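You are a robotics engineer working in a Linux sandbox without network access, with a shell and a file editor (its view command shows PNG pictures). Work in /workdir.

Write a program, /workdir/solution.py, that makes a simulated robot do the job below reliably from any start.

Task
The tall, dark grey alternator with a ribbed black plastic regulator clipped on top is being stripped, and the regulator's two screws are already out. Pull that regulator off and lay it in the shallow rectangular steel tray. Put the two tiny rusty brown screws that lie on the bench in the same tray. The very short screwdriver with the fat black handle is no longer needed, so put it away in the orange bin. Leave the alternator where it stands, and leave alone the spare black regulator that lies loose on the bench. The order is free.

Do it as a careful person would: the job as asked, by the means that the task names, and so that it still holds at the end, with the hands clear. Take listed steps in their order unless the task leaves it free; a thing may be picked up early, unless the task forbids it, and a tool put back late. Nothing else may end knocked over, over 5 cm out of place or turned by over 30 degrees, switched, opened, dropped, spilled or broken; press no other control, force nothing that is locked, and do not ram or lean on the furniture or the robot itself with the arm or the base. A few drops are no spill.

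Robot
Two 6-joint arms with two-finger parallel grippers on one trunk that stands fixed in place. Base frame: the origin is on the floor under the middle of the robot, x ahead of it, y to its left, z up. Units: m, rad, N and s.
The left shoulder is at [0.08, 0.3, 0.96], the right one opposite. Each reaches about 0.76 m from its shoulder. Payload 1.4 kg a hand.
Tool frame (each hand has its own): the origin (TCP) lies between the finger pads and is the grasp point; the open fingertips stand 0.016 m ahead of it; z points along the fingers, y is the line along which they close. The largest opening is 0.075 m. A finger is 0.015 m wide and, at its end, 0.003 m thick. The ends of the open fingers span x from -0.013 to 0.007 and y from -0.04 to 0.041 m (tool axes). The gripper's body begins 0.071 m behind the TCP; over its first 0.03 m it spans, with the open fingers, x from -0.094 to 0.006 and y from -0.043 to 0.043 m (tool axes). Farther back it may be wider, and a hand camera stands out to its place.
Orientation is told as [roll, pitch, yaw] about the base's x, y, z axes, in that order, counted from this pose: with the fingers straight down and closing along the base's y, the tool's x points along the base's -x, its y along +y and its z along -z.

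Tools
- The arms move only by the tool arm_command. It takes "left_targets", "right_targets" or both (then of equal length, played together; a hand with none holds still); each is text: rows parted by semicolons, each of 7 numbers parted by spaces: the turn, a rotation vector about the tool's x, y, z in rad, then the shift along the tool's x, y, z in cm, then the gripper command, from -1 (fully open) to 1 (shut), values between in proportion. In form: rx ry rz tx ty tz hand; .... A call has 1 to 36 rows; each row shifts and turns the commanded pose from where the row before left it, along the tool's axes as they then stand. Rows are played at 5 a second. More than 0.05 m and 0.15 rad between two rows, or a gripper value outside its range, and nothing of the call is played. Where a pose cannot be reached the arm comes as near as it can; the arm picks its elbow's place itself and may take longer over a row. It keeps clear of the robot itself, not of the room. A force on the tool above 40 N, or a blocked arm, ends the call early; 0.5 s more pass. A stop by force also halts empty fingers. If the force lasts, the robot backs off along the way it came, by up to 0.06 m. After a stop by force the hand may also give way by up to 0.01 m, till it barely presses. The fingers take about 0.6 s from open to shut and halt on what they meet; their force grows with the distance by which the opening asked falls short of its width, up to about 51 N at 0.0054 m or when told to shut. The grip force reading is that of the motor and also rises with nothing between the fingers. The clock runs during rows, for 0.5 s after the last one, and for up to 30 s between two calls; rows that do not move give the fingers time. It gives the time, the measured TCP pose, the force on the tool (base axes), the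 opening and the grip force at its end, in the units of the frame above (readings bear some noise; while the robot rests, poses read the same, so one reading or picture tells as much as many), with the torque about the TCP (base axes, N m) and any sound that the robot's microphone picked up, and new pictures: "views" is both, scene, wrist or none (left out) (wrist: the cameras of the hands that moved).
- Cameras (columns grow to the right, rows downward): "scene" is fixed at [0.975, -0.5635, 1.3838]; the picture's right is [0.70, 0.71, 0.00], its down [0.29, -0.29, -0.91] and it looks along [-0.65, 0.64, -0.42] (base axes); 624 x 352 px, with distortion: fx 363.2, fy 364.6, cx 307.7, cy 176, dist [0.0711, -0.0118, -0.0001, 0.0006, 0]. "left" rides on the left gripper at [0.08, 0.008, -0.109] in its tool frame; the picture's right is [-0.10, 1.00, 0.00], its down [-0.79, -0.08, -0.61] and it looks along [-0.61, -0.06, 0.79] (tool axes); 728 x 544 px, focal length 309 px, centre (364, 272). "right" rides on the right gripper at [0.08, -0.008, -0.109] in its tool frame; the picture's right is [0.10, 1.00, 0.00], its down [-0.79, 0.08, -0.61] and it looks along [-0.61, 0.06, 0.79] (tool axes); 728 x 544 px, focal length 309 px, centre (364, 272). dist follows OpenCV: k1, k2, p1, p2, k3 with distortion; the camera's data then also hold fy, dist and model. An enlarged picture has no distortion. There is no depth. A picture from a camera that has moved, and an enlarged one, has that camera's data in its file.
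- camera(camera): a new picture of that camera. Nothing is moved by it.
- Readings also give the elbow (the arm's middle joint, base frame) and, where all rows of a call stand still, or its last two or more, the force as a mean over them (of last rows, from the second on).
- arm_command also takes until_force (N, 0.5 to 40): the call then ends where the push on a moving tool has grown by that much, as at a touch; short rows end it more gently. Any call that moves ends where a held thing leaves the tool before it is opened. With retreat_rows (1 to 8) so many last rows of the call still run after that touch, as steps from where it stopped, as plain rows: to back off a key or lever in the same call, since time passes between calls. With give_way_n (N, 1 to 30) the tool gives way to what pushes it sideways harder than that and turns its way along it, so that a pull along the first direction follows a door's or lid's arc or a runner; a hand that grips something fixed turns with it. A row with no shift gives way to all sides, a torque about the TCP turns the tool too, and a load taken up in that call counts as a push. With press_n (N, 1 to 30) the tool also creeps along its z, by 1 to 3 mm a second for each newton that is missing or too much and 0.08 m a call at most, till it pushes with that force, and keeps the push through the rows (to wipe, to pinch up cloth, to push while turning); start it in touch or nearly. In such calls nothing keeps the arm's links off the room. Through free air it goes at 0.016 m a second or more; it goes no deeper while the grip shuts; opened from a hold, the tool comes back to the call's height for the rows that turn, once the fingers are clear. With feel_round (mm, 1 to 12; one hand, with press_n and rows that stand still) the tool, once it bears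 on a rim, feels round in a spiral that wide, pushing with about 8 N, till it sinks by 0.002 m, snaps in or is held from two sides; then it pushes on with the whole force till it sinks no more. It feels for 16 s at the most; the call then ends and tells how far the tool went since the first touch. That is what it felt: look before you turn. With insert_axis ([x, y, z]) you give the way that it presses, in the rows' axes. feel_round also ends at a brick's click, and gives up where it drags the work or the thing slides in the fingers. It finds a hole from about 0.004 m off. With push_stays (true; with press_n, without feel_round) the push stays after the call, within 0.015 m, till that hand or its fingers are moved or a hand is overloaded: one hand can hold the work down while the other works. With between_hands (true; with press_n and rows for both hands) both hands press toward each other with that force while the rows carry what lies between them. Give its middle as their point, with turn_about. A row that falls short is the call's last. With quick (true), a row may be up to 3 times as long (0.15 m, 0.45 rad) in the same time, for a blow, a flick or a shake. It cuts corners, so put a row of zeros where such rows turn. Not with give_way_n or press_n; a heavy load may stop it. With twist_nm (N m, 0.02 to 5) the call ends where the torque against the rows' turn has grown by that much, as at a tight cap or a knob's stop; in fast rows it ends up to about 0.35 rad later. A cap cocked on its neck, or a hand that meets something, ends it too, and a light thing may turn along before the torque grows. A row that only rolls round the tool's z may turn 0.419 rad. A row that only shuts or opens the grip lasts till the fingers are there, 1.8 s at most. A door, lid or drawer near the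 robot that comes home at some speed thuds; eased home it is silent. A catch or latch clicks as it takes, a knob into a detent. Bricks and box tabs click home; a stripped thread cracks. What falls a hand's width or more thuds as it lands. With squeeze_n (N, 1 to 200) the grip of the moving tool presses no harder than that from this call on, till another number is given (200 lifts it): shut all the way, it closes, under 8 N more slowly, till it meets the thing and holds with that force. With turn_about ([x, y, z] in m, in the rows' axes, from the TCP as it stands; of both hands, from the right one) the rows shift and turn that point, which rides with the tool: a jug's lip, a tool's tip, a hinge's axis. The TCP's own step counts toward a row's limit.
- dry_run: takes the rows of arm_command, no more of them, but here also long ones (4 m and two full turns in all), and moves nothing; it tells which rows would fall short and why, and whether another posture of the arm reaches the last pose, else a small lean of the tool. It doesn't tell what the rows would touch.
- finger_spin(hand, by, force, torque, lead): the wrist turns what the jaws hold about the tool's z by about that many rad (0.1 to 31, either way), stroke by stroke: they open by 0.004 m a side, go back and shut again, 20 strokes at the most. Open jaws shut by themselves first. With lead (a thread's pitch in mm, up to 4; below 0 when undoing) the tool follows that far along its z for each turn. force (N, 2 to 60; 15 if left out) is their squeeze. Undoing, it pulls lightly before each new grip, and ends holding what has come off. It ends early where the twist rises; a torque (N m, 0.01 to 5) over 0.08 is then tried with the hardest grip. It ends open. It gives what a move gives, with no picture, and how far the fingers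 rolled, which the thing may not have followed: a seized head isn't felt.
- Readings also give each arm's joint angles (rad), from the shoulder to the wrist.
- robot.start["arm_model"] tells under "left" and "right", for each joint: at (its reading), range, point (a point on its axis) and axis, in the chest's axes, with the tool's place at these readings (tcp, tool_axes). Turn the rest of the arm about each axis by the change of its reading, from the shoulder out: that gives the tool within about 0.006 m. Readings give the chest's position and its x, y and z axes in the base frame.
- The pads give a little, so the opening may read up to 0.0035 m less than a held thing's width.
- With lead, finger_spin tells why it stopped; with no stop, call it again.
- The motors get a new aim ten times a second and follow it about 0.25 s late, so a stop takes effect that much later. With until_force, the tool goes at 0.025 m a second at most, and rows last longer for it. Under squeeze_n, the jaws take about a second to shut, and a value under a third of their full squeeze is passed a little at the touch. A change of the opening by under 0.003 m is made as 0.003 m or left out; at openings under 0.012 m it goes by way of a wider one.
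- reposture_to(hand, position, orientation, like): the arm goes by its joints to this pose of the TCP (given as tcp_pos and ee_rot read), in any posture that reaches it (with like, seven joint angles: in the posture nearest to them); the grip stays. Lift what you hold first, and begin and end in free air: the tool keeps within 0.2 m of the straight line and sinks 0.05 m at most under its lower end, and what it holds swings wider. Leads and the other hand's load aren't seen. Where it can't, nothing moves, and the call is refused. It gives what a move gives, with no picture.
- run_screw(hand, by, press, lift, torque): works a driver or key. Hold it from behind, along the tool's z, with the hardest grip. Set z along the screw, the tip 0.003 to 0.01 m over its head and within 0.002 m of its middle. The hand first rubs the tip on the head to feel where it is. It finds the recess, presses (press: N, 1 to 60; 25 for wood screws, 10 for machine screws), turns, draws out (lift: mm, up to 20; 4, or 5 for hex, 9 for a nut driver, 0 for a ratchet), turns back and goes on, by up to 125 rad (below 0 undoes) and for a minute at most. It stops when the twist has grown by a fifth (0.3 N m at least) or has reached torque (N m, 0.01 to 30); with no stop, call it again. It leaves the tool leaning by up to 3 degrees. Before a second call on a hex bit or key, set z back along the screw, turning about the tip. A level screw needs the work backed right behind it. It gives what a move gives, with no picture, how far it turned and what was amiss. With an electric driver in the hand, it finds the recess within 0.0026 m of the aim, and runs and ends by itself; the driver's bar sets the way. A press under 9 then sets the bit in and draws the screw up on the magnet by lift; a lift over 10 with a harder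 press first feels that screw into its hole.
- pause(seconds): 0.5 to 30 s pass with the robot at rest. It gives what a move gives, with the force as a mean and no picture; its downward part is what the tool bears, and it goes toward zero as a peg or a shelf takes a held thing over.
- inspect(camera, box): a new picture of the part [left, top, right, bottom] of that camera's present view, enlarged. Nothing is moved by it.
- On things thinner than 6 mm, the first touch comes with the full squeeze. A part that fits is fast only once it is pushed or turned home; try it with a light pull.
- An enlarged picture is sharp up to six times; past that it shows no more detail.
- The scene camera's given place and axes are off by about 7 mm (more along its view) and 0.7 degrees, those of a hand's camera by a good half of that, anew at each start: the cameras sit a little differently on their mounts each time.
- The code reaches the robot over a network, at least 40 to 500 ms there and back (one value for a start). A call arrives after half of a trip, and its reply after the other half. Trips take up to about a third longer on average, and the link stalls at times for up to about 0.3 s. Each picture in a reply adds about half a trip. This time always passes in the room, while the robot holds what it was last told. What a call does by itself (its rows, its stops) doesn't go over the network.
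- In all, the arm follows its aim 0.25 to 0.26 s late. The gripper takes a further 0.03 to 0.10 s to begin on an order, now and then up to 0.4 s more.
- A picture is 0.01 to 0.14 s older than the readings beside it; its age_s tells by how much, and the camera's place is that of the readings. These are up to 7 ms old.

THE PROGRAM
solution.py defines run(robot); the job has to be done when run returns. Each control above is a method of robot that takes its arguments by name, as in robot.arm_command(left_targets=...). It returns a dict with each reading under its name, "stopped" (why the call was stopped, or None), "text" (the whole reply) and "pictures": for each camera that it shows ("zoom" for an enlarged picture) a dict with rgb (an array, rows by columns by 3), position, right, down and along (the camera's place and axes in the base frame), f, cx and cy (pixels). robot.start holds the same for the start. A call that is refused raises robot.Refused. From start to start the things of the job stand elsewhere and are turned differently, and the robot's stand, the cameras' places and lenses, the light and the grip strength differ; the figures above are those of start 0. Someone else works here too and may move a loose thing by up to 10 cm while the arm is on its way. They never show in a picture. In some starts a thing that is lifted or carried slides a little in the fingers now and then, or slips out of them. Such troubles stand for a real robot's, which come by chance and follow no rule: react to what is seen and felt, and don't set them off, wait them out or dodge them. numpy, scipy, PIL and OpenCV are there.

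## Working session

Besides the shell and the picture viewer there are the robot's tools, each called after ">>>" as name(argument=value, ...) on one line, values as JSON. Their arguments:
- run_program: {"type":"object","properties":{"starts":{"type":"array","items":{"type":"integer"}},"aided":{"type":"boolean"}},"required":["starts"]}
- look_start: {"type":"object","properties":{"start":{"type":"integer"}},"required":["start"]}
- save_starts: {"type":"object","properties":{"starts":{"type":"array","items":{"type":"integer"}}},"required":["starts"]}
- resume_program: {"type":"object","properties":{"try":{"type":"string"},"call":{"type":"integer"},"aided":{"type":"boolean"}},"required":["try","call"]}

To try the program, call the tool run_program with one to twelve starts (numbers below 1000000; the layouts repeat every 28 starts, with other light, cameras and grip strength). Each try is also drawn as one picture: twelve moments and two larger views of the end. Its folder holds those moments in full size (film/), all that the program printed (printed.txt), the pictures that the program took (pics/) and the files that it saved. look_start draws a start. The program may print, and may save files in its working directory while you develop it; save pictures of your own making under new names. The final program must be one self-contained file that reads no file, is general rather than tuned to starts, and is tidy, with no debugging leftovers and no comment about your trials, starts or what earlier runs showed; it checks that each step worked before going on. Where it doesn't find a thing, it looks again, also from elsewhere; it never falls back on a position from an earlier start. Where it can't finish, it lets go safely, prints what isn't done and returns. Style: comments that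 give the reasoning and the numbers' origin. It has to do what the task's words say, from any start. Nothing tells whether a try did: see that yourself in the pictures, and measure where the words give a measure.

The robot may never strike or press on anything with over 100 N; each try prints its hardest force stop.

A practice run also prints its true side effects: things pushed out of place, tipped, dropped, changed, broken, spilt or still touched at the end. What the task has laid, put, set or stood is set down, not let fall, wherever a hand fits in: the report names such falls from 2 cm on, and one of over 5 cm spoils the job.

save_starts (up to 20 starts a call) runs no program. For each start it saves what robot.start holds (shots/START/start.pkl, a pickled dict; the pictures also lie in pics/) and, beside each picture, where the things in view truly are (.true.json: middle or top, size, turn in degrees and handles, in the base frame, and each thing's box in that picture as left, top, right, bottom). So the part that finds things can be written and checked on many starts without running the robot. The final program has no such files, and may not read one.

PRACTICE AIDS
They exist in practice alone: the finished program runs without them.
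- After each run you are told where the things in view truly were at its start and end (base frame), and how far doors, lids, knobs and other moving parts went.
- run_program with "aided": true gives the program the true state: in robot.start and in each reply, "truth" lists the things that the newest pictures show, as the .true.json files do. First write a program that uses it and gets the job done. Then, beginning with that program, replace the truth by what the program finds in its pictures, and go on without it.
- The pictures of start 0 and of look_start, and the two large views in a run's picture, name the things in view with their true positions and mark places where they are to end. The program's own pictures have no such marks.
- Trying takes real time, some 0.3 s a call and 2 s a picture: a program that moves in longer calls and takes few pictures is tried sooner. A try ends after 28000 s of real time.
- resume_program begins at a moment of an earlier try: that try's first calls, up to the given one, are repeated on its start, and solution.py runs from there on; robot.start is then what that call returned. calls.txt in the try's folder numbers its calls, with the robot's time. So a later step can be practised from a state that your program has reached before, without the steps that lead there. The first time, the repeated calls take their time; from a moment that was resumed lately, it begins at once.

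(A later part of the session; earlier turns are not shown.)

```bash
cd /workdir && cat src/g_things.py
```

```text
# ---------------------------------------------------------------- finding things
# Shapes are in mm, as measured in calibrated hand pictures. A pose is [x, y, z, yaw].

def mirrored(half):
    return list(half) + [(x, -y, z) for x, y, z in half[::-1]]


def arc(x, y, z, radius, first, last):
    return [(x + radius * np.cos(a), y + radius * np.sin(a), z)
            for a in np.linspace(first, last, 1 + int((last - first) / 15)) * DEG]


def rim(length, width, corner):
    x, y = length / 2 - corner, width / 2 - corner
    loop = mirrored(arc(x, y, 0, corner, 0, 90) + arc(-x, y, 0, corner, 90, 180))
    return loop + loop[:1]


def block(length, width, bottom, top):
    """Points all over a block about the origin."""
    ends = [(-length / 2, length / 2, -width / 2, width / 2, z) for z in (bottom, top)]
    return filled(wedge(*ends), 8) * MM


def alike(pose, other, tolerance):
    """A turn counts by how far it moves a point 50 mm from the origin."""
    return max(distance(pose[:3], other[:3]), 0.05 * abs(wrap(pose[3] - other[3]))) < tolerance


def showing(views, pose):
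    """The nearest few views that have this place in sight."""
    spots = pose[:3] + grid((-0.03, 0, 0.03), (-0.03, 0, 0.03), (0,))
    views = [view for view in views if view.sees(spots).mean() > 0.3]
    return sorted(views, key=lambda v: distance(v.place, pose[:3]) - v.sees(spots).mean())[:5]


def colour_at(views, points):
    """The usual colour that the views show at these points."""
    seen = [sample(v.rgb, v.pixels(points))[v.sees(points) > 0.5] for v in views]
    return np.median(np.concatenate(seen + [[(128, 128, 128)]]), 0)


class Thing:
    """Something to be found. Its least rating lies between what it gets and what clutter gets."""
    posts = ()  # upright cylinders that it takes up: x, y, radius, bottom and top over the bench
    period = np.pi  # it looks the same after this turn
    chart_step = 2 * MM

    def candidates(self, views, chart, room, last):
        """Poses with their ratings: a sweep over all places and yaws, then a fit of the best."""
        guesses = self.sweep(views, chart, room.bench + self.height) + ([] if last is None else [last])
        found = []
        for pose in guesses:
            best = showing([view for view in views if not room.hidden(view, pose)], pose)
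            if best:
                pose, rating = self.fit(best, pose)
                found.append((pose, rating - self.doubt(pose, room)))
        return found

    def doubt(self, pose, room):
        """What speaks against this pose, as so much less rating."""
        return 0

    def find(self, views, area, room, proof=1.0):
        """The poses in this area at which the thing seems to be, the likeliest first."""
        last, found = room.poses.get(self), []
        for pose, rating in self.candidates(views, Chart(*area, self.chart_step), room, last):
            ahead = 0 if last is None else last[3]
            pose = np.r_[pose[:3], ahead + wrap(pose[3] - ahead, self.period)]
            # Where it was before, less proof will do.
            unmoved = last is not None and alike(pose, last, 0.012)
            if room.inland(pose) > -0.015:
                found.append((rating * (1.5 if unmoved else 1), pose))
        found.sort(key=lambda entry: -entry[0])
        log('  find', self.name, len(views), ' | '.join('%.2f %s %.0f' % (r, np.round(p[:3] * 1e3).astype(int), p[3] / DEG) for r, p in found[:3]))
        return [pose for rating, pose in found if rating > proof * self.least_rating]


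class EdgedThing(Thing):
    """A thing that is known by its edges and by a colour."""
    least_rating, height_step = 0.15, 0

    def sweep(self, views, chart, z):
        levels = np.round(self.outline.points[:, 2] / 0.006) * 0.006
        levels[np.abs(self.outline.tangents[:, 2]) > 0.5] = -1  # upright edges fit no level
        fields = {level: chart.edges(views, z + level) for level in set(levels[levels >= 0])}

        def rate(yaw):
            points = placed(self.outline.points, [0, 0, 0, yaw])
            tx, ty, _ = placed(self.outline.tangents, [0, 0, 0, yaw]).T
            weights = np.array([tx * tx - ty * ty, -2 * tx * ty])
            return sum(chart.correlate(field[..., i], points[levels == level],
                                       weights[i, levels == level])
                       for level, field in fields.items() for i in (0, 1))

        poses = chart.best_poses(rate, np.arange(0, self.period, 4 * DEG), z, 30)
        return [pose for pose in poses if self.has_colour(showing(views, pose), pose)][:5]

    def fit(self, views, pose):
        """The nearest pose whose edges lie on those in the pictures, and how well they do."""
        steps = np.array([2 * MM, 2 * MM, self.height_step, 2 * DEG])
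        for blur in (2, 1):
            pose, rating = climb(lambda p: self.outline.match(views, p, blur), pose, steps, 3)
            steps = steps / 2
        # Stripes and clutter match just as well a little to the side; the thing itself does not.
        aside = np.c_[placed(grid((-7, 7), (-7, 7), (0,)) * MM, pose), [pose[3]] * 4]
        return pose, rating - max(0, self.outline.match(views, aside, 1).mean())


class Container(EdgedThing):
    """Known by the outer and the inner edge of its rim."""
    floor = 0.003  # over the bench

    def __init__(self, name, length, width, height, wall, corner, has_colour):
        rims = [rim(length - 2 * d, width - 2 * d, max(0, corner - d)) for d in (0, wall)]
        self.outline = Outline([np.array(line) * MM for line in rims], 4 * MM)
        self.name, self.has_colour = name, has_colour
        self.size, self.height = np.array([length, width]) * MM, height * MM


def is_black(views, points):
    colour = colour_at(views, points)
    return colour.max() < 130 and np.ptp(colour) < 30


def is_grey(views, pose):
    colour = colour_at(views, placed(grid((-50, 0, 50), (-30, 0, 30), (0,)) * MM, pose))
    return colour.min() > 0.65 * colour.max()


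def is_orange(views, pose):
    red, green, blue = colour_at(views, placed(grid((-60, 0, 60), (-30, 0, 30), (0,)) * MM, pose))
    return red > 2 * blue and green > 1.3 * blue and green > 0.3 * red


TRAY = Container("steel tray", 149, 100, 21, 2, 10, is_grey)
BIN = Container("orange bin", 166, 99, 68, 2.5, 0, is_orange)


# ---------------------------------------------------------------- the parts to be put away

class Part(Thing):
    """A thing to be picked up. It has: body, points all over it; opening, of the fingers that go
    round it; widths, what a good grip may read; box, where it belongs; and places, the options
    (cost, x, y, heading) for its middle in that box."""
    squeeze = 200  # N: no limit
    depth = 0.008  # the fingertips go so far below the origin
    lift_speed = 0.05

    def grasps(self, pose, bearing):
        """Options (cost, stance) across the long axis; a loose thing lines up as the jaws shut."""
        turns = np.add.outer((0, 180), (-20, -10, 0, 10, 20)).ravel() * DEG
        return [(0.01 * abs(lean - 30 * DEG) + 0.2 * abs(x) + 0.04 * abs(wrap(turned, np.pi)),
                 self.stance_at(placed([(x, 0, 0)], pose)[0], wrap(pose[3] + turned), lean))
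                for x, turned, lean in grid(self.offsets, turns, np.arange(8, 53, 4) * DEG)]

    def stance_at(self, point, heading, lean):
        return backed_off(np.r_[point[:3], heading, lean], -self.depth / np.cos(lean))

    def way_in(self, stance):
        return backed_off(stance, 0.04)


class Screw(Part):
    """A 10 mm head on a short shank, known by its colour; it mostly stands on the shank."""
    name, height, least_rating, chart_step = "screw", 0.008, 0.6, MM
    body, posts = block(10, 10, -8, 4), np.array([(0, 0, 6, 0, 16)]) * MM
    opening, widths, squeeze, depth, box = 0.024, (0.002, 0.014), 30, 0.006, TRAY
    # At the tray's near end, which leaves the rest of it to the regulator.
    places = [(0.1 * abs(x + 0.047) + 0.1 * abs(abs(y) - 0.02) + 0.004 * abs(heading), x, y, heading)
              for x, y, heading in grid(np.arange(-55, -34, 4) * MM, np.arange(-28, 29, 4) * MM,
                                        np.arange(-30, 41, 10) * DEG)]

    @staticmethod
    def rustiness(colours, step):
        """1 where a chart shows a screw's colour: darker and yellower than what is round it, with
        red over green over blue by some 10 % each. Leads, bin and copper are far more vivid."""
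        own = np.log(cv2.GaussianBlur(colours, (0, 0), 1.2 * MM / step) + 8)
        around = np.log(cv2.medianBlur(colours.astype(np.uint8), 2 * round(0.016 / step) + 1) + 8.0)
        red, yellow = own[..., 0] - own[..., 1], own[..., 1] - own[..., 2]
        cues = [(around - own).mean(2) / 0.25, (yellow - around[..., 1] + around[..., 2]) / 0.035,
                red / 0.03, (0.24 - red) / 0.06, (0.22 - yellow) / 0.06,
                (0.45 - np.ptp(around, axis=2)) / 0.1]
        return np.clip(cues, 0, 1).prod(0)

    def candidates(self, views, chart, room, last):
        """Screw-sized rusty spots, but for those on the other things."""
        z = room.bench + self.height
        colours, seen = chart.colours(views, z)
        for colour, shown in zip(colours, seen):  # the black fingers are no background
            colour[~shown] = np.median(colour[shown], 0) if shown.any() else 0
        rust = sum(self.rustiness(colour, chart.step) * shown for colour, shown in zip(colours, seen))
        rust = (rust / np.maximum(seen.sum(0), min(len(views), 4))).astype(np.float32)
        ring = np.array(arc(0, 0, 0, 13, 0, 345)) * MM
        rating = cv2.GaussianBlur(rust, (0, 0), 2.5 * MM / chart.step)
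        rating -= 2 * chart.correlate(rust, ring, 1 / len(ring))
        return [(np.r_[chart.xy[i, j], z, 0], rating[i, j]) for i, j in chart.peaks(rating, 10, 0.006)
                if not room.taken(chart.xy[i, j], but=[self])]

    def grasps(self, pose, bearing):
        return [(0.004 * abs(turned) + 0.006 * lean, self.stance_at(pose, bearing + turned, lean))
                for turned, lean in grid(np.arange(-90, 91, 10), np.arange(15, 46, 5)) * DEG]


class Lump(Part):
    """Known as a long black lump on a pale ground; x runs along it, either way round."""
    height = 0.016

    def __init__(self, *sections):
        """Rounded cross-sections of one half, out to its end: x, half the width, half the height."""
        angles = np.arange(0, 360, 22.5) * DEG
        ring = np.c_[np.cos(angles), np.sin(angles)]
        ring = np.sign(ring) * np.abs(ring) ** 0.85  # a little squarer than a circle
        self.corners = np.array([(end * x, *(point * size)) for x, *size in sections
                                 for end in (-1, 1) for point in ring]) * MM
        length, width = np.ptp(self.corners[:, :2], axis=0) / MM
        self.inside = grid(np.linspace(-0.4, 0.4, 14) * length, (-10, -5, 0, 5, 10), (0,)) * MM
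        self.around = Outline([np.array(rim(length + 26, width + 24, 24)) * MM], 3 * MM).points

    def sweep(self, views, chart, z):
        # Inside the lump all views see black, but for one that may have something in its way;
        # on each side of it some view sees the pale ground.
        colours, seen = chart.colours(views, z)
        light = np.sort(np.log(colours.max(3) + 25) * seen, axis=0)[::-1]
        lightest = np.where(seen.any(0), light[0], np.log(125))
        usual = np.where(seen.sum(0) > 2, light[1 % len(views)], lightest)
        patterns = [(usual, self.inside)] + [(lightest, side) for side in np.array_split(self.around, 4)]

        def rate(yaw):
            within, *sides = (chart.correlate(image, placed(points, [0, 0, 0, yaw]), 1 / len(points))
                              for image, points in patterns)
            return np.min(sides, 0) - within

        return chart.best_poses(rate, np.arange(0, self.period, 8 * DEG), z, 10)

    def contrast(self, views, pose, width):
        """At points all round the silhouette: 1 where it is far darker inside than outside."""
        steps = []
        for view in views:
            hull = cv2.convexHull(view.pixels(placed(self.corners, pose)).astype(np.float32))[:, 0]
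            hull = np.r_[hull, hull[:1]]
            run = np.r_[0, np.cumsum(np.linalg.norm(np.diff(hull, axis=0), axis=1))]
            loop = np.stack([np.interp(np.arange(60) / 60 * run[-1], run, c) for c in hull.T], 1)
            outward = unit(np.roll(loop, -1, 0) - np.roll(loop, 1, 0)) @ [[0, -1], [1, 0]]
            gaps = width * view.focal / distance(view.place, pose[:3]) * np.array([0.3, 0.65, 1])
            out, inner = (np.log(sample(view.grey, loop + s * gaps[:, None, None] * outward) + 25)
                          for s in (1, -1))
            steps += list(np.tanh(2 * (out - inner)).mean(0)[sample(view.clear, loop) > 0.5])
        return np.pad(steps, (0, max(0, 45 - len(steps))))  # a glimpse does not count in full

    def fit(self, views, pose):
        for width in self.blurs:
            pose, rating = climb(
                lambda poses: np.array([self.contrast(views, p, width).mean() for p in poses]),
                pose, [width / 2, width / 2, 0, width / 0.08], 2)
        return pose, rating


class Screwdriver(Lump):
    """Known by its handle, whose middle is the origin; the thin blade may be at either end."""
    name, least_rating, blurs = "screwdriver", 0.45, (6 * MM, 3 * MM)
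    body = np.r_[block(62, 26, -16, 16), block(118, 4, -2, 2)]
    posts = np.array([(x, 0, 14 if abs(x) < 30 else 9, 0, 34) for x in range(-54, 55, 12)]) * MM
    opening, widths, offsets, box = 0.042, (0.021, 0.034), np.arange(-12, 13, 6) * MM, BIN
    places = [(0.02 * abs(x + 0.015), x, 0, 0) for x in np.arange(-20, 21, 4) * MM]

    def fit(self, views, pose):
        # From some sides it is hidden, or stands against other black things.
        views = sorted(views, key=lambda v: -self.contrast([v], pose, 8 * MM).mean())[:2]
        pose, rating = super().fit(views, pose)
        # Other black things fill a part of this outline; only the handle has no weak stretch.
        weakest = max(np.sort(self.contrast([v], pose, 6 * MM))[:20].mean() for v in views)
        return pose, min(rating, weakest + 0.1)


class Regulator(EdgedThing, Part):
    """The regulator, right way up on the bench or in the tray. The origin is on its body's top,
    where that is widest; x points to its round cap, which goes over the alternator's shaft."""
    name, height, height_step, period, least_rating = "regulator", 0.018, 1.5 * MM, 2 * np.pi, 0.27
    posts = np.array([(x, 0, 20, 0, 30) for x in (-8, 15, 40)]) * MM
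    opening, widths, offsets, depth, box = 0.058, (0.036, 0.046), (0.002,), 0.010, TRAY
    places = [(0.1 * abs(x - 0.018) + 0.1 * abs(y) + 0.01 * abs(heading), x, y, heading)
              for x, y, heading in grid(np.arange(-22, 27, 4) * MM, np.arange(-12, 13, 6) * MM,
                                        np.arange(-10, 21, 10) * DEG)]

    def __init__(self, pitch=0):
        axes = turn([0, -pitch, 0])
        self.outline = Outline([np.array(line) @ axes.T * MM for line in [
            mirrored([(14, 12, 0), (14, 19.3, 0), (0, 21, 0), (-15.3, 11.8, 0), (-15.3, 9.3, 0),
                      (-28, 9.3, 0)]),  # body and socket
            mirrored([(-28, 9.3, 0), (-28, 9.3, -10.5)]),  # the socket's mouth
            mirrored([(11.5, 12, 0.9), (-6.5, 12, 0.9)]),  # the ribbed plate
            arc(44.5, 0, 11.8, 14, 0, 360),  # the cap, and then two metal strips
            *[[(18, y, 6.8), (30, y, 6.8)] for y in (-6.6, -3.8, 3.8, 6.6)]]], 1.5 * MM)
        ears = block(10, 62, -16, -12) + (0.009, 0, 0)
        self.body = (np.r_[block(86, 28, -16, 0), ears] + (0.015, 0, 0)) @ axes.T

    def has_colour(self, views, pose):
        return is_black(views, placed(grid((-20, -10, 44), (-5, 5), (0,)) * MM, pose))

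    def doubt(self, pose, room):
        """What lay here in the first pictures already is the spare one."""
        views = showing(room.first_views, pose)
        return 1 if views and self.fit(views, pose)[1] > 0.6 * self.least_rating else 0


class MountedRegulator(Regulator):
    """The regulator on the alternator. It is sought at that height, where the spare cannot match."""
    name, height, least_rating, lift_speed = "regulator on the alternator", 0.141, 0.2, 0.025
    posts, doubt = (), Thing.doubt

    def has_colour(self, views, pose):
        """The alternator's body, under the cap, is about as dark."""
        under = placed(grid((14, 44, 74), (-30, 0, 30), (-100, -70, -40)) * MM, pose)
        return super().has_colour(views, pose) and is_black(views, under)

    def grasps(self, pose, bearing):
        """By the body's two sides, as upright as the arm's reach allows."""
        return [(0.01 * lean, np.r_[placed([(0.008, 0, -0.010)], pose)[0], wrap(pose[3] + flip), lean])
                for flip, lean in grid((0, 180), np.arange(36, 72, 2)) * DEG]

    def way_in(self, stance):
        """Straight up: the shaft stands 20 mm deep in the cap, and the arm may sag by as much."""
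        return raised(stance, 0.048)


class TumbledRegulator(Lump):
    """The regulator after a fall, whichever way up. It is held near one end, clear of its ears."""
    name, least_rating, blurs = "fallen regulator", 0.3, (9 * MM, 6 * MM)
    body, posts = block(86, 44, -13, 13), np.array([(x, 0, 20, 0, 32) for x in (-24, 0, 24)]) * MM
    opening, widths, offsets = 0.066, (0.015, 0.064), (-0.02, 0.02)

    def doubt(self, pose, room):
        """It is neither one of the other things nor what lay here in the first pictures."""
        views = showing(room.first_views, pose)
        if not views or room.taken(pose[:2], but=[self, REGULATOR]):
            return 1
        return max(0, self.contrast(views, pose, 6 * MM).mean())


class Alternator(Thing):
    """Its pose is that of the regulator on it."""
    # Its foot, its body with the rectifier, the shaft or cap, and the lug that stands out.
    posts = np.array([(44.5, 0, 55, 0, 30), (44.5, 0, 76, 30, 148), (44.5, 0, 30, 30, 156),
                      (-39, -38.5, 13, 42, 62), (-24, -31, 15, 42, 62)]) * MM


ALTERNATOR, SCREWS = Alternator(), (Screw(), Screw())
SCREWDRIVER = Screwdriver((25, 13, 15), (33, 7, 8))
# The regulator's forms. If it slips during the pull, its cap comes to lie on top of the shaft.
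SEATED, CROOKED = MountedRegulator(), MountedRegulator(pitch=12 * DEG)
REGULATOR, TUMBLED = Regulator(), TumbledRegulator((0, 18, 12), (28, 17, 12), (42, 9, 8))
```

```bash
cd /workdir && cat src/i_job.py
```

```text
# ---------------------------------------------------------------- the job

WHOLE_BENCH = (0.25, -0.6), (0.8, 0.6)  # all that the arms can reach
SPARE = 0.010  # the fingers open by so much to let go
ATTEMPTS = 8  # rounds of looking and acting for one part; the screwdriver needs three at best


def around(point, radius=0.16):
    """An area that still holds a thing after someone has moved it by 10 cm."""
    return point[:2] - radius, point[:2] + radius


def bearing(hand, point):
    return np.arctan2(*(point[:2] - hand.chain.shoulder[:2])[::-1])


class Load:
    """What a hand holds, as points from its fingertips in the tool's axes."""

    def __init__(self, part, body, pose, stance):
        self.part, self.turned, self.lean = part, pose[3] - stance[3], stance[4]
        self.points = (placed(body, pose) - stance[:3]) @ tool_axes(stance)
        self.origin, self.middle = (pose[:3] - stance[:3]) @ tool_axes(stance), self.points.mean(0)

    def resting(self, x, y, floor, heading, lean):
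        """The stance in which it rests on this floor with its middle at x, y."""
        axes = tool_axes([0, 0, 0, heading, lean])
        return np.r_[(x, y) - axes[:2] @ self.middle, floor - (self.points @ axes[2]).min(), heading, lean]

    def pose_below(self, stance, bench):
        return np.r_[stance[:2] + tool_axes(stance)[:2] @ self.origin, bench + self.part.height,
                     stance[3] + self.turned]


class Job:
    def __init__(self, robot):
        self.hands = [Hand(robot, side) for side in ("left", "right")]
        self.room = None
        self.laid = set()  # the parts that were set down where they belong and not touched since
        self.mishaps = 0

    def prepare(self):
        """Look over the bench, calibrate the arms on it, and note where things seem to be."""
        for hand in self.hands:  # up and back from the bench's edge first
            hand.move(np.r_[0.33, hand.stance[1], hand.chain.points[1, 2] + 0.02, 0, 10 * DEG])
        shots = {hand: survey(hand) for hand in self.hands}
        for hand in self.hands:
            hand.find_fingers(shots[hand])
        spots = calibrate(self.hands, [(hand, *shot) for hand in self.hands for shot in shots[hand]])
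        for hand in self.hands:
            grey = colour_at([hand.view(*shot) for shot in shots[hand]], spots)
            hand.balance, hand.home = grey.mean() / grey, hand.stance
        self.room = Room(spots, [hand.view(*shot) for hand in self.hands for shot in shots[hand]])
        log('bench %.4f' % self.room.bench)
        for thing in (TRAY, BIN, SEATED, SCREWDRIVER, *SCREWS):
            found = thing.find(self.room.views, WHOLE_BENCH, self.room, proof=0.7)
            if found:
                self.room.note(thing, found[0])
        for thing in (SEATED, BIN, TRAY):  # the hands do not go down before these are known
            if thing not in self.room.poses:
                self.locate(thing)

    # ------------------------------------------------------------ moving

    def hand_for(self, point):
        """The hand that holds something, or else the nearer one; the one on the tray's side
        counts as 12 cm nearer, since most of the work is its own."""
        tray = self.room.poses.get(TRAY, np.zeros(3))
        return min(self.hands, key=lambda hand: (
            hand.load is None,
            distance(hand.chain.shoulder, point[:3]) - 0.12 * (hand.chain.shoulder[1] * tray[1] > 0)))

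    @staticmethod
    def shape(hand, opening=0):
        points = gripper_points(max(opening, hand.reading.opening))
        return points if hand.load is None else np.r_[points, hand.load.points]

    def check_hold(self, hand, stopped):
        if hand.load is not None and stopped:
            hand.set_opening(0)  # time for the fingers to shut, if they are empty
        if hand.load is not None and hand.reading.opening < 0.0015:
            load, hand.load = hand.load, None
            self.room.poses[load.part] = load.pose_below(hand.stance, self.room.bench)
            raise Trouble(f"the {load.part.name} slipped out of the fingers")

    def step(self, hand, stance, speed):
        stopped = hand.move(stance, speed)["stopped"]
        log('   step', hand.side, np.r_[stance[:3] * 1e3, stance[3:] / DEG], (hand.stance - stance)[:3] * 1e3, '%.1f' % (hand.reading.opening * 1e3), hand.reading.force)
        self.check_hold(hand, stopped)
        if stopped:
            raise Trouble(f"the {hand.side} hand was stopped: {stopped}")

    def travel(self, hand, goal):
        for stance in self.room.route(hand, goal, self.shape(hand)):
            self.step(hand, stance, 0.12 if hand.load is None else 0.08)

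    def park(self, but=None):
        for hand in self.hands:
            if hand is not but and hand.load is None and distance(hand.stance[:3], hand.home[:3]) > 0.03:
                self.travel(hand, hand.home)

    def go_in(self, hand, stance, start):
        """From the start of the way in to its end, gently; returns what is missing of it."""
        if distance(hand.stance[:2], start[:2]) > 0.004:
            self.step(hand, start, 0.04)
        near = stance + (start - stance) * 0.008 / distance(start[:3], stance[:3])
        stopped = hand.move(near, 0.04, until_force=18)["stopped"]  # friction alone reads up to 15 N
        miss = stance[:3] - hand.stance[:3] if stopped else hand.creep(stance)
        self.check_hold(hand, stopped)
        return miss

    # ------------------------------------------------------------ looking

    def look_at(self, point):
        """Pictures of a place from three sides, each as steep as the arm's reach allows. The hand
        stays short of the alternator's shaft: the back of the bench is full of tall things."""
        room, hand, views = self.room, self.hand_for(point), []
        farthest = room.posts[ALTERNATOR][0][0] if ALTERNATOR in room.posts else room.front + 0.08
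        self.park(but=hand)
        for side in np.array([30, 0, -30]) * DEG * np.sign(hand.stance[1] - point[1]):
            heading = bearing(hand, point) - side
            options = [(0.03 * lean + 0.1 * way + 0.02 * abs(turned),
                        backed_off(np.r_[point[:3], heading + turned, lean], way))
                       for way, turned, lean in grid((0.11, 0.14, 0.18, 0.22),
                                                     np.arange(-20, 21, 10) * DEG,
                                                     np.arange(10, 61, 5) * DEG)]
            options = [(cost, stance) for cost, stance in options if stance[0] < farthest]
            stance = room.best_stance([hand], options, self.shape(hand), lambda s: raised(s, -0.025))
            if stance is not None:
                self.travel(hand, stance)
                views.append(hand.look())
        for box in (TRAY, BIN):
            if views and box in room.poses and distance(room.poses[box][:2], point[:2]) < 0.16:
                for pose in box.find(views, around(room.poses[box], 0.2), room, proof=1.6)[:1]:
                    room.note(box, pose)
        return views

    def spot(self, forms, lead):
        """Look at one place; returns the first of a thing's forms that is there, or None."""
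        views = self.look_at(lead)
        for form in forms if views else ():
            for pose in form.find(views, around(lead), self.room)[:1]:
                self.room.note(form, pose)
                return form
        return None

    def leads(self, forms):
        """Places to look at: where the thing was, where a new look round suggests, and the nooks
        that this does not see into."""
        room = self.room
        yield from [room.poses[form] for form in forms if form in room.poses][:1]
        self.park()
        room.views = [hand.view(*shot) for hand in self.hands if hand.load is None
                      for shot in survey(hand)]
        for form in forms:
            yield from form.find(room.views, WHOLE_BENCH, room, proof=0.5)[:2]
        nooks = [room.poses[box][:2] for box in (TRAY, BIN) if box in room.poses]
        if ALTERNATOR in room.poses:
            nooks += list(placed(grid((0.04,), (-0.12, 0.12), (0,)), room.poses[ALTERNATOR])[:, :2])
        for xy in nooks:
            yield np.r_[xy, room.bench + forms[0].height]

    def locate(self, *forms):
        """Find a thing in one of the forms that it may have now; returns that form."""
        for lead in self.leads(forms):
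            form = self.spot(forms, lead)
            if form:
                return form
        raise Trouble(f"the {forms[0].name} was not found")

    def locate_regulator(self):
        if REGULATOR not in self.room.poses:
            return self.locate(SEATED)
        fell_back = REGULATOR not in self.laid and self.spot([CROOKED], self.room.poses[SEATED])
        return fell_back or self.locate(REGULATOR, TUMBLED)

    def moved_box(self, view):
        """A container that this view plainly shows in a new place, or None."""
        for box in (TRAY, BIN):
            found = box.find([view], around(self.room.poses[box], 0.2), self.room, proof=2)
            if found and not alike(found[0], self.room.poses[box], 0.014):
                return box
        return None

    def confirm(self, hand, thing):
        """A last look from the start of the way in: is the thing still there? So flat a view tells
        little of a small thing's distance, so it only corrects the pose sideways."""
        view, pose = hand.look(), self.room.poses[thing]
        if isinstance(thing, Container):
            found = thing.find([view], around(pose, 0.2), self.room)
            return bool(found) and alike(found[0], pose, 0.008)
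        if self.moved_box(view):
            return False
        if isinstance(thing, (Screw, MountedRegulator)):
            view = hand.zoom(view, pose[:3], 0.05)
        ray = unit(pose[:3] - view.place)
        across = unit(np.cross(ray, UP))
        for seen in thing.find([view], around(pose, 0.08), self.room, proof=0.6):
            miss = seen[:3] - pose[:3]
            if np.linalg.norm(np.cross(miss, ray)) < 0.007 and np.linalg.norm(miss) < 0.02:
                log('   sideways %.1f' % (miss @ across * 1e3))
                self.room.note(thing, pose + np.r_[miss @ across * across, 0])
                return True
        return False

    def approach(self, hand, thing, plan, way_in):
        """Go to the start of the way in, and again if things have moved; returns the stance."""
        for _ in range(4):
            before = dict(self.room.poses)
            stance = plan()
            if stance is None:
                raise Trouble(f"the {hand.side} hand finds no room at the {thing.name}")
            self.travel(hand, way_in(stance))
            if not self.confirm(hand, thing):
                self.locate(thing)
                if not all(alike(before[t], self.room.poses[t], 0.008) for t in (thing, TRAY, BIN)):
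                    continue
                self.park(but=hand)
                self.travel(hand, way_in(stance))
            return moved_along(stance, before[thing], self.room.poses[thing])
        raise Trouble(f"the {thing.name} does not keep still")

    # ------------------------------------------------------------ picking up and laying down

    def grasp(self, hand, form):
        pose = self.room.poses[form]
        return self.room.best_stance([hand], form.grasps(pose, bearing(hand, pose)),
                                     gripper_points(form.opening), form.way_in,
                                     but=[ALTERNATOR if isinstance(form, MountedRegulator) else form])

    def pick(self, hand, part, form):
        self.park(but=hand)
        hand.set_opening(form.opening)
        stance = self.approach(hand, form, lambda: self.grasp(hand, form), form.way_in)
        top = form.way_in(stance)
        if np.abs(self.go_in(hand, stance, top)).max() > 0.006:
            trouble = "met something"
        else:
            hand.set_opening(0, squeeze_n=form.squeeze)
            log('  grip %.1f' % (hand.reading.opening * 1e3), hand.reading.force)
            trouble = f"shut to {hand.reading.opening / MM:.1f} mm"
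            if form.widths[0] < hand.reading.opening < form.widths[1]:
                hand.load = Load(part, form.body, self.room.poses[form], hand.stance)
                self.room.clear_away(part)
                self.laid.discard(part)
                if self.lift(hand, stance, top, form.lift_speed):
                    return
                hand.load, trouble = None, "could not lift"
            hand.set_opening(form.opening)
        self.step(hand, top, 0.05)
        raise Trouble(f"the fingers {trouble} at the {form.name}")

    def lift(self, hand, stance, top, speed):
        """Straight up if there is room, as the way in may begin beyond the bench's edge."""
        path = np.linspace(stance, raised(stance, top[2] - stance[2]), 5)
        gaps = [self.room.clearance(point, self.shape(hand)) for point in path]
        if min(gaps) > min(gaps[0], 0.008) - MM and hand.reaches(path[-1]):
            top = path[-1]
        stopped = hand.move(top, speed)["stopped"]
        log('   lift', (hand.stance - top)[:3] * 1e3, '%.1f' % (hand.reading.opening * 1e3), hand.reading.force)
        self.check_hold(hand, stopped)
        return distance(hand.stance[:3], top[:3]) < 0.022

    def let_go(self, hand, stance, top):
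        """Lower the load till it rests, open a little, and draw back."""
        if self.go_in(hand, stance, top)[2] < -0.02:
            self.step(hand, top, 0.05)
            raise Trouble(f"the {hand.load.part.name} met something on its way down")
        self.release(hand, top)

    def release(self, hand, top):
        self.room.note(hand.load.part, hand.load.pose_below(hand.stance, self.room.bench))
        hand.load = None
        hand.set_opening(min(hand.reading.opening + SPARE, WIDEST))
        self.step(hand, top, 0.05)

    def leans(self, load):
        """Options (cost, lean) to lay a load down; at another lean it lands on one end."""
        return [(0.012 * abs(change), load.lean + change) for change in np.arange(-30, 16, 5) * DEG
                if load.lean + change > 0]

    def lay_in(self, hand, box):
        def way_in(stance):
            return raised(stance, box.height + CLEAR + DROOP)

        def plan():
            pose, floor = self.room.poses[box], self.room.bench + box.floor
            options = [(cost + more, hand.load.resting(*placed([(x, y, 0)], pose)[0, :2], floor,
                                                       pose[3] + heading, lean))
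                       for cost, x, y, heading in hand.load.part.places
                       for more, lean in self.leans(hand.load)]
            shape = self.shape(hand, hand.reading.opening + SPARE)
            for short in (0, 0.005, 0.01):  # where the hand does not fit, it lets go just above
                stance = self.room.best_stance(
                    [hand], [(cost, raised(stance, short)) for cost, stance in options], shape, way_in)
                if stance is not None:
                    return stance
            return None

        stance = self.approach(hand, box, plan, way_in)
        part = hand.load.part
        self.let_go(hand, stance, way_in(stance))
        self.laid.add(part)

    def free_places(self, load, toward):
        """Options (cost, stance) to lay a load on bare bench, well away from its edge."""
        room, chart, options = self.room, Chart((0.3, -0.3), (0.62, 0.3), 2 * MM), []
        bare = room.bare_bench(chart)
        footprint = grid(np.arange(-15, 40, 3), np.arange(-24, 25, 3), (0,)) * MM
        for heading in np.arange(-50, 51, 10) * DEG:
            covered = 1 - chart.correlate(bare, placed(footprint, [0, 0, 0, heading]), 1 / len(footprint))
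            for i, j in np.argwhere(covered[::2, ::2] < 0.08) * 2:
                point = np.r_[chart.xy[i, j], room.bench]
                inland = room.inland(point)
                if inland > 0.016 and all(outside_box(point, room.poses[box], box.size) > 0
                                          for box in (TRAY, BIN)):
                    cost = (0.05 * covered[i, j] + 0.002 * abs(heading) + 0.3 * max(0, 0.03 - inland)
                            + 0.05 * distance(point[:2], toward[:2]))
                    options += [(cost + 0.01 * abs(lean - load.lean), load.resting(*point, heading, lean))
                                for lean in np.array([26, 32, 38, 44]) * DEG]
        return options

    def lay_on_bench(self, hands, toward):
        """The first hand lays its load where all these hands reach it."""
        hand, part = hands[0], hands[0].load.part
        for _ in range(3):
            stance = self.room.best_stance(hands, self.free_places(hand.load, toward),
                                           self.shape(hand, part.opening), part.way_in)
            if stance is None:
                break
            self.travel(hand, part.way_in(stance))
            moved = self.moved_box(hand.look())
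            if not moved:
                return self.let_go(hand, stance, part.way_in(stance))
            self.locate(moved)
        raise Trouble(f"there is no free place for the {part.name}")

    # ------------------------------------------------------------ the steps

    def advance(self, part):
        """Look where the part is and bring it one stage on; True once it is seen in its place."""
        room = self.room
        taker = min(self.hands, key=lambda h: distance(h.chain.shoulder, room.poses[part.box][:3]))
        hand = next((hand for hand in self.hands if hand.load is not None), None)
        if hand is None:
            form = self.locate_regulator() if part is REGULATOR else self.locate(part)
            inside = room.holds(part.box, form)
            if inside and part in self.laid:
                return True
            hand = next((hand for hand in sorted(self.hands, key=lambda h: h is not taker)
                         if self.grasp(hand, form) is not None), None)
            if hand is None:
                if inside:  # it fell in, and where the fingers cannot set it right
                    return True
                raise Trouble(f"no hand gets at the {form.name}")
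            self.pick(hand, part, form)
        if hand is taker:
            self.lay_in(hand, part.box)
        else:  # neither arm reaches both ends of the bench
            self.lay_on_bench([hand, taker], room.poses[part.box])
        return False

    def unload(self, hand):
        """Get rid of a load without letting it fall: on bare bench, or else on what is below."""
        try:
            self.lay_on_bench([hand], hand.stance)
        except Trouble:
            if hand.load is not None:
                top = hand.stance
                hand.move(np.r_[top[:2], self.room.bench, top[3:]], 0.025, until_force=15)
                self.release(hand, top)

    def put_away(self, part):
        """Returns None when it is done, or else what stood in the way."""
        troubles = []
        for _ in range(ATTEMPTS):
            log('==', part.name)
            try:
                if self.advance(part):
                    return None
            except Trouble as trouble:
                log('TROUBLE', trouble)
                self.mishaps += 1
                troubles.append(str(trouble))
                if troubles.count(troubles[-1]) == (4 if "slipped" in troubles[-1] else 2):
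                    break
        for hand in self.hands:
            if hand.load is not None:
                self.unload(hand)
        return troubles[-1] if troubles else "it was not seen there"


def run(robot):
    # The screws go first: they lie on the only free strip of the bench, where the screwdriver
    # changes hands and where a falling regulator would hit them.
    parts = (*SCREWS, SCREWDRIVER, REGULATOR)
    job, undone = Job(robot), dict.fromkeys(parts, "it was not begun")
    try:
        job.prepare()
        for _ in range(2):  # after a mishap all is looked over once more
            for part in parts:
                undone[part] = job.put_away(part)
            if not job.mishaps:
                break
        job.park()
    except (Trouble, robot.Refused) as trouble:
        print(f"Stopped: {trouble}.")
    for part, reason in undone.items():
        if reason:
            print(f"Not done: the {part.name} into the {part.box.name}: {reason}.")
```

```bash
cd /workdir && cat src/h_room.py src/f_charts.py src/e_survey.py dev.py
```

```text
# ---------------------------------------------------------------- keeping clear

CLEAR = 0.012  # what the hand keeps from things: friction takes it up to 7 mm off its path
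DROOP = 0.010  # and so much more than that below it


def gap_to(across, above):
    """Distance to an upright prism, from that to its footprint and the height over its top."""
    return np.hypot(np.maximum(across, 0), np.maximum(above, 0)) + np.minimum(np.maximum(across, above), 0)


def outside_box(points, pose, size):
    """How far points lie outside a rectangle on the bench; below 0 inside it."""
    return gap_to(*np.moveaxis(np.abs(in_frame(points, pose)[..., :2]) - np.divide(size, 2), -1, 0))


class Room:
    """The bench and the things on it that the hands have to keep clear of."""

    def __init__(self, bench_spots, views):
        self.bench = float(np.median(bench_spots[:, 2]))
        self.front = float(np.percentile(bench_spots[:, 0], 2))  # its edge, but for stray spots
        self.first_views = self.views = views  # of the first and of the latest look round
        self.poses = {}  # where each thing was last seen
        self.posts = {}  # the upright cylinders that each takes up: x, y, radius, bottom, top

    def inland(self, point):
        """How far a point is from the bench's edge; below 0 beyond it."""
        return point[0] - self.front

    def holds(self, box, part):
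        """A thing that leans on the rim is not in; a tenth of its model may seem to, by error."""
        body = placed(part.body, self.poses[part])
        return np.percentile(outside_box(body, self.poses[box], box.size), 90) < 0

    def note(self, thing, pose):
        """What lies in a container goes with it."""
        if isinstance(thing, Container) and thing in self.poses:
            for part in [p for p in self.posts if isinstance(p, Part) and self.holds(thing, p)]:
                self.note(part, moved_along(self.poses[part], self.poses[thing], pose))
        if thing is SEATED:
            self.note(ALTERNATOR, pose)
        if thing in (REGULATOR, TUMBLED):
            self.clear_away(thing)
        self.poses[thing] = pose
        self.posts[thing] = [(*placed([(x, y, 0)], pose)[0, :2], *size) for x, y, *size in thing.posts]

    def clear_away(self, part):
        for form in (REGULATOR, TUMBLED) if part in (REGULATOR, TUMBLED) else (part,):
            self.posts.pop(form, None)

    def other_posts(self, but):
        return [post for thing, posts in self.posts.items() if thing not in but for post in posts]

    def taken(self, xy, but):
        return any(distance(xy, (x, y)) < radius + 2 * MM and bottom == 0
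                   for x, y, radius, bottom, _ in self.other_posts(but))

    def hidden(self, view, pose):
        """Does the line of sight to this place go through the alternator's body?"""
        if ALTERNATOR not in self.posts:
            return False
        x, y, radius, bottom, top = self.posts[ALTERNATOR][1]
        line = np.linspace(pose[:3], view.place, 40) - (x, y, self.bench)
        return np.any((np.hypot(line[:, 0], line[:, 1]) < 0.8 * radius)
                      & (line[:, 2] > bottom) & (line[:, 2] < top - bottom))

    def clearance(self, stance, shape, but=()):
        """The least gap from the things to a hand in this stance; shape: points from its tips."""
        points = stance[:3] + shape @ tool_axes(stance).T
        height = points[:, 2] - self.bench
        gaps = [gap_to(np.hypot(points[:, 0] - x, points[:, 1] - y) - radius,
                       np.maximum(height - top, bottom - height))
                for x, y, radius, bottom, top in self.other_posts(but)
                if np.hypot(stance[0] - x, stance[1] - y) < 0.2 + radius]
        gaps += [gap_to(np.abs(outside_box(points, self.poses[box], box.size) + 1.5 * MM) - 1.5 * MM,
                        height - box.height) for box in (TRAY, BIN) if box in self.poses]
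        gaps.append(np.where(shape[:, 2] < -0.08, height, 1))  # only the fingers go to the bench
        return min(gap.min() for gap in gaps)

    def best_stance(self, hands, options, shape, way_in, but=()):
        """Of (cost, stance) options, one in the hands' reach with room all along the way in, or
        None. A cost counts like so much less room."""
        best, top = None, -np.inf
        for cost, stance in sorted(options, key=lambda option: option[0]):
            if CLEAR - cost <= top:
                break
            room, least, path = CLEAR, max(MM, top + cost), np.linspace(stance, way_in(stance), 5)
            for point in path:
                room = min(room, self.clearance(point, shape, but)) if room > least else room
            if room > least and all(hand.reaches(end) for hand in hands for end in path[[-1, 0]]):
                best, top = stance, room - cost
        log('  stance', hands[0].side, None if best is None else (np.r_[best[:3] * 1e3, best[3:] / DEG], 'room %.1f' % (self.clearance(best, shape, but) * 1e3)))
        return best

    def route(self, hand, goal, shape):
        """Stances between which straight moves are clear, by an A* search on a lattice along the
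        direct way. A load stays low and over the bench if it can, so that a slip does no harm."""
        start = hand.stance
        ends = [(end, self.clearance(raised(end, -DROOP), shape)) for end in (start, goal)]

        def clear(stance):  # from a tight end the way has to lead out into the open
            needed = min(CLEAR, *(gap + 0.3 * distance(end[:3], stance[:3]) for end, gap in ends))
            return self.clearance(raised(stance, -DROOP), shape) > needed - 3 * MM

        def risk(stance):
            if hand.load is None:
                return 0
            inland = self.inland(stance[:3] + tool_axes(stance) @ hand.load.middle)
            return max(0, stance[2] - max(start[2], goal[2])) + 2 * max(0, 0.01 - inland)

        def count(a, b, spacing):  # a turn counts by how far it swings the hand's body
            return 1 + int(np.linalg.norm((b - a) * [1, 1, 1, 0.06, 0.1]) / spacing)

        def straight(a, b):
            return all(map(clear, np.linspace(a, b, 1 + count(a, b, 0.006))[1:-1]))

        if straight(start, goal):
            return [goal]
        origin, last = (0, 0, 0, 0), (count(start, goal, 0.01), 0, 0, 0)
        across = unit(np.cross(UP, goal[:3] - start[:3] + 1e-6))
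        steps = np.array([(goal - start) / last[0], [*0.01 * across, 0, 0], [0, 0, 0.01, 0, 0],
                          [0, 0, 0, 15 * DEG, 0]])
        queue, parents = [(0, 0, origin, None)], {}
        while last not in parents:
            if not queue or len(parents) > 30000:
                raise Trouble(f"the {hand.side} hand finds no clear way")
            _, cost, node, parent = heapq.heappop(queue)
            if node in parents:
                continue
            parents[node], stance = parent, start + node @ steps
            if node != origin and not (stance[2] > min(start[2], goal[2]) - MM and clear(stance)
                                       and hand.motor_pose(stance)):
                continue
            cost += 1 + risk(stance) / 0.01
            for new in node + np.r_[np.eye(4, dtype=int), -np.eye(4, dtype=int)]:
                if -3 <= new[0] <= last[0] + 3:  # the estimate is tripled, for speed
                    heapq.heappush(queue, (cost + 3 * np.abs(new - last).sum(), cost, tuple(new), node))
        nodes = [last]
        while nodes[0] != origin:
            nodes.insert(0, parents[nodes[0]])
        stances, corners = start + nodes @ steps, [0]
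        while corners[-1] < len(nodes) - 1:
            corners.append(next(i for i in range(len(nodes) - 1, corners[-1], -1)
                                if i == corners[-1] + 1 or straight(stances[corners[-1]], stances[i])))
        log('  route', len(parents), len(corners) - 1)
        return list(stances[corners[1:]])

    def bare_bench(self, chart):
        """Where the chart shows bare bench: pale, grey and without lines, such as a lead's or the
        front edge's. Dirt has no direction and does not count."""
        colours, seen = chart.colours(self.views, self.bench)
        colour = (colours * seen[..., None]).sum(0) / np.maximum(seen.sum(0), 1)[..., None]
        colour = cv2.GaussianBlur(colour.astype(np.float32), (0, 0), 2 * MM / chart.step)
        lines = cv2.GaussianBlur(chart.edges(self.views, self.bench), (0, 0), 3 * MM / chart.step)
        pale = colour.min(2) > np.maximum(0.7 * colour.max(2), 0.4 * np.percentile(colour, 85))
        return pale & (np.linalg.norm(lines, axis=2) < 0.27)


# ---------------------------------------------------------------- charts

class Chart:
    """A level rectangle of the room as a picture: rows go along x, columns along y."""

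    def __init__(self, low, high, step):
        self.step = step
        self.xy = np.stack(np.meshgrid(np.arange(low[0], high[0], step),
                                       np.arange(low[1], high[1], step), indexing="ij"), -1)

    def colours(self, views, z):
        """What each view shows of this level, and where it shows it: what lies at this very height
        comes out at the same place in all of them."""
        points, colours, seen = np.dstack([self.xy, np.full(self.xy.shape[:2], z)]), [], []
        for view in views:
            offsets = points - view.place
            near = (offsets @ view.axes[:, 2] > 0.03) & (np.linalg.norm(offsets, axis=-1) < 0.46)
            blur = max(0.3, 0.4 * self.step * view.focal / 0.25)  # against aliasing
            colours.append(sample(cv2.GaussianBlur(view.rgb, (0, 0), blur), view.pixels(points)))
            seen.append((view.sees(points) > 0.5) & near)
        return np.array(colours, np.float32), np.array(seen)

    def edges(self, views, z):
        """The views' mean edge field at this level; edges at other heights wash out."""
        colours, seen = self.colours(views, z)
        seen = np.array([cv2.erode(s.astype(np.float32), np.ones((5, 5))) for s in seen])[..., None]
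        fields = np.array([edge_field(colour.mean(2), 0.7) for colour in colours])
        return cv2.GaussianBlur((fields * seen).sum(0) / (seen.sum(0) + 0.5), (0, 0), 0.7)

    def correlate(self, image, points, weights):
        """The weighted sum of the image over a pattern of points, laid at every place."""
        cells = np.round(points[:, :2] / self.step).astype(int)
        reach = np.abs(cells).max()
        kernel = np.zeros((2 * reach + 1,) * 2, np.float32)
        np.add.at(kernel, tuple(cells.T + reach), weights)
        return cv2.filter2D(np.ascontiguousarray(image, np.float32), -1, kernel,
                            borderType=cv2.BORDER_CONSTANT)

    def peaks(self, rating, count, apart):
        """Row and column of the highest places that are the best within this distance."""
        window = np.ones((2 * round(apart / self.step) + 1,) * 2)
        cells = np.argwhere((rating == cv2.dilate(rating, window)) & (rating > 0))
        return cells[np.argsort(-rating[tuple(cells.T)])[:count]]

    def best_poses(self, rate, yaws, z, count):
        """The best few poses [x, y, z, yaw]; rate(yaw) rates all places at that yaw."""
        rating, best_yaw = np.zeros((2,) + self.xy.shape[:2], np.float32)
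        for yaw in yaws:
            new = rate(yaw)
            best_yaw[new > rating] = yaw
            rating = np.maximum(rating, new)
        return [np.r_[self.xy[i, j], z, best_yaw[i, j]] for i, j in self.peaks(rating, count, 0.01)]

# ---------------------------------------------------------------- survey

# Fingertip poses of the right hand (x, y, height over the shoulder, heading, lean) from which its
# camera covers the bench within reach; the left one's are mirrored. They differ in every joint,
# which the calibration needs, and stay above the alternator's top.
SURVEY = [(0.35, -0.30, 0.11, 0, 22), (0.44, -0.22, 0.11, -10, 32), (0.35, -0.17, 0.10, 15, 18),
          (0.46, -0.10, 0.11, 20, 36), (0.35, -0.08, 0.10, 50, 22), (0.41, -0.02, 0.11, 20, 36),
          (0.30, 0.00, 0.10, 30, 24)]


def survey(hand):
    """Pictures from all survey poses; the hand ends where it began them."""
    mirror = 1 if hand.side == "right" else -1
    shots = []
    for x, y, rise, heading, lean in SURVEY + SURVEY[:1]:
        stance = np.r_[x, y * mirror, hand.chain.points[1, 2] + rise, heading * mirror * DEG, lean * DEG]
        last = len(shots) == len(SURVEY)
        reply = hand.move(stance, rest=1, views="none" if last else "wrist")
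        if not last:
            shots.append((reply["pictures"][hand.side], hand.reading))
    return shots

import pickle
np.set_printoptions(linewidth=170,suppress=True,precision=1)
LOGF=[]
def log(*a):
    if not LOGF: LOGF.append(open('log.txt','w'))
    print(*a,file=LOGF[0],flush=True)
def pack(v): return dict(rgb=v.rgb,axes=v.axes,place=v.place,f=v.focal,cx=v.centre[0]+.5,cy=v.centre[1]+.5,clear=v.clear.astype(np.uint8))
def unpack(d):
    v=View(d,d['axes'],d['place']);v.clear=d['clear'].astype(np.float32);return v
def _dev():
    n=[0]
    def wrap_(name):
        f=getattr(Hand,name)
        def g(self,*a,**k):
            v=f(self,*a,**k);n[0]+=1
            pickle.dump(pack(v),open('%s%02d.pkl'%(name,n[0]),'wb'));log('   %s%02d'%(name,n[0]),self.side);return v
        setattr(Hand,name,g)
    wrap_('look');wrap_('zoom')
    ri=Room.__init__
    def init(self,P,views):
        ri(self,P,views);pickle.dump(dict(points=P,bench=self.bench,survey=[pack(v) for v in views],balanced=1),open('data.pkl','wb'))
    Room.__init__=init
if __name__!='__main__': _dev()
```

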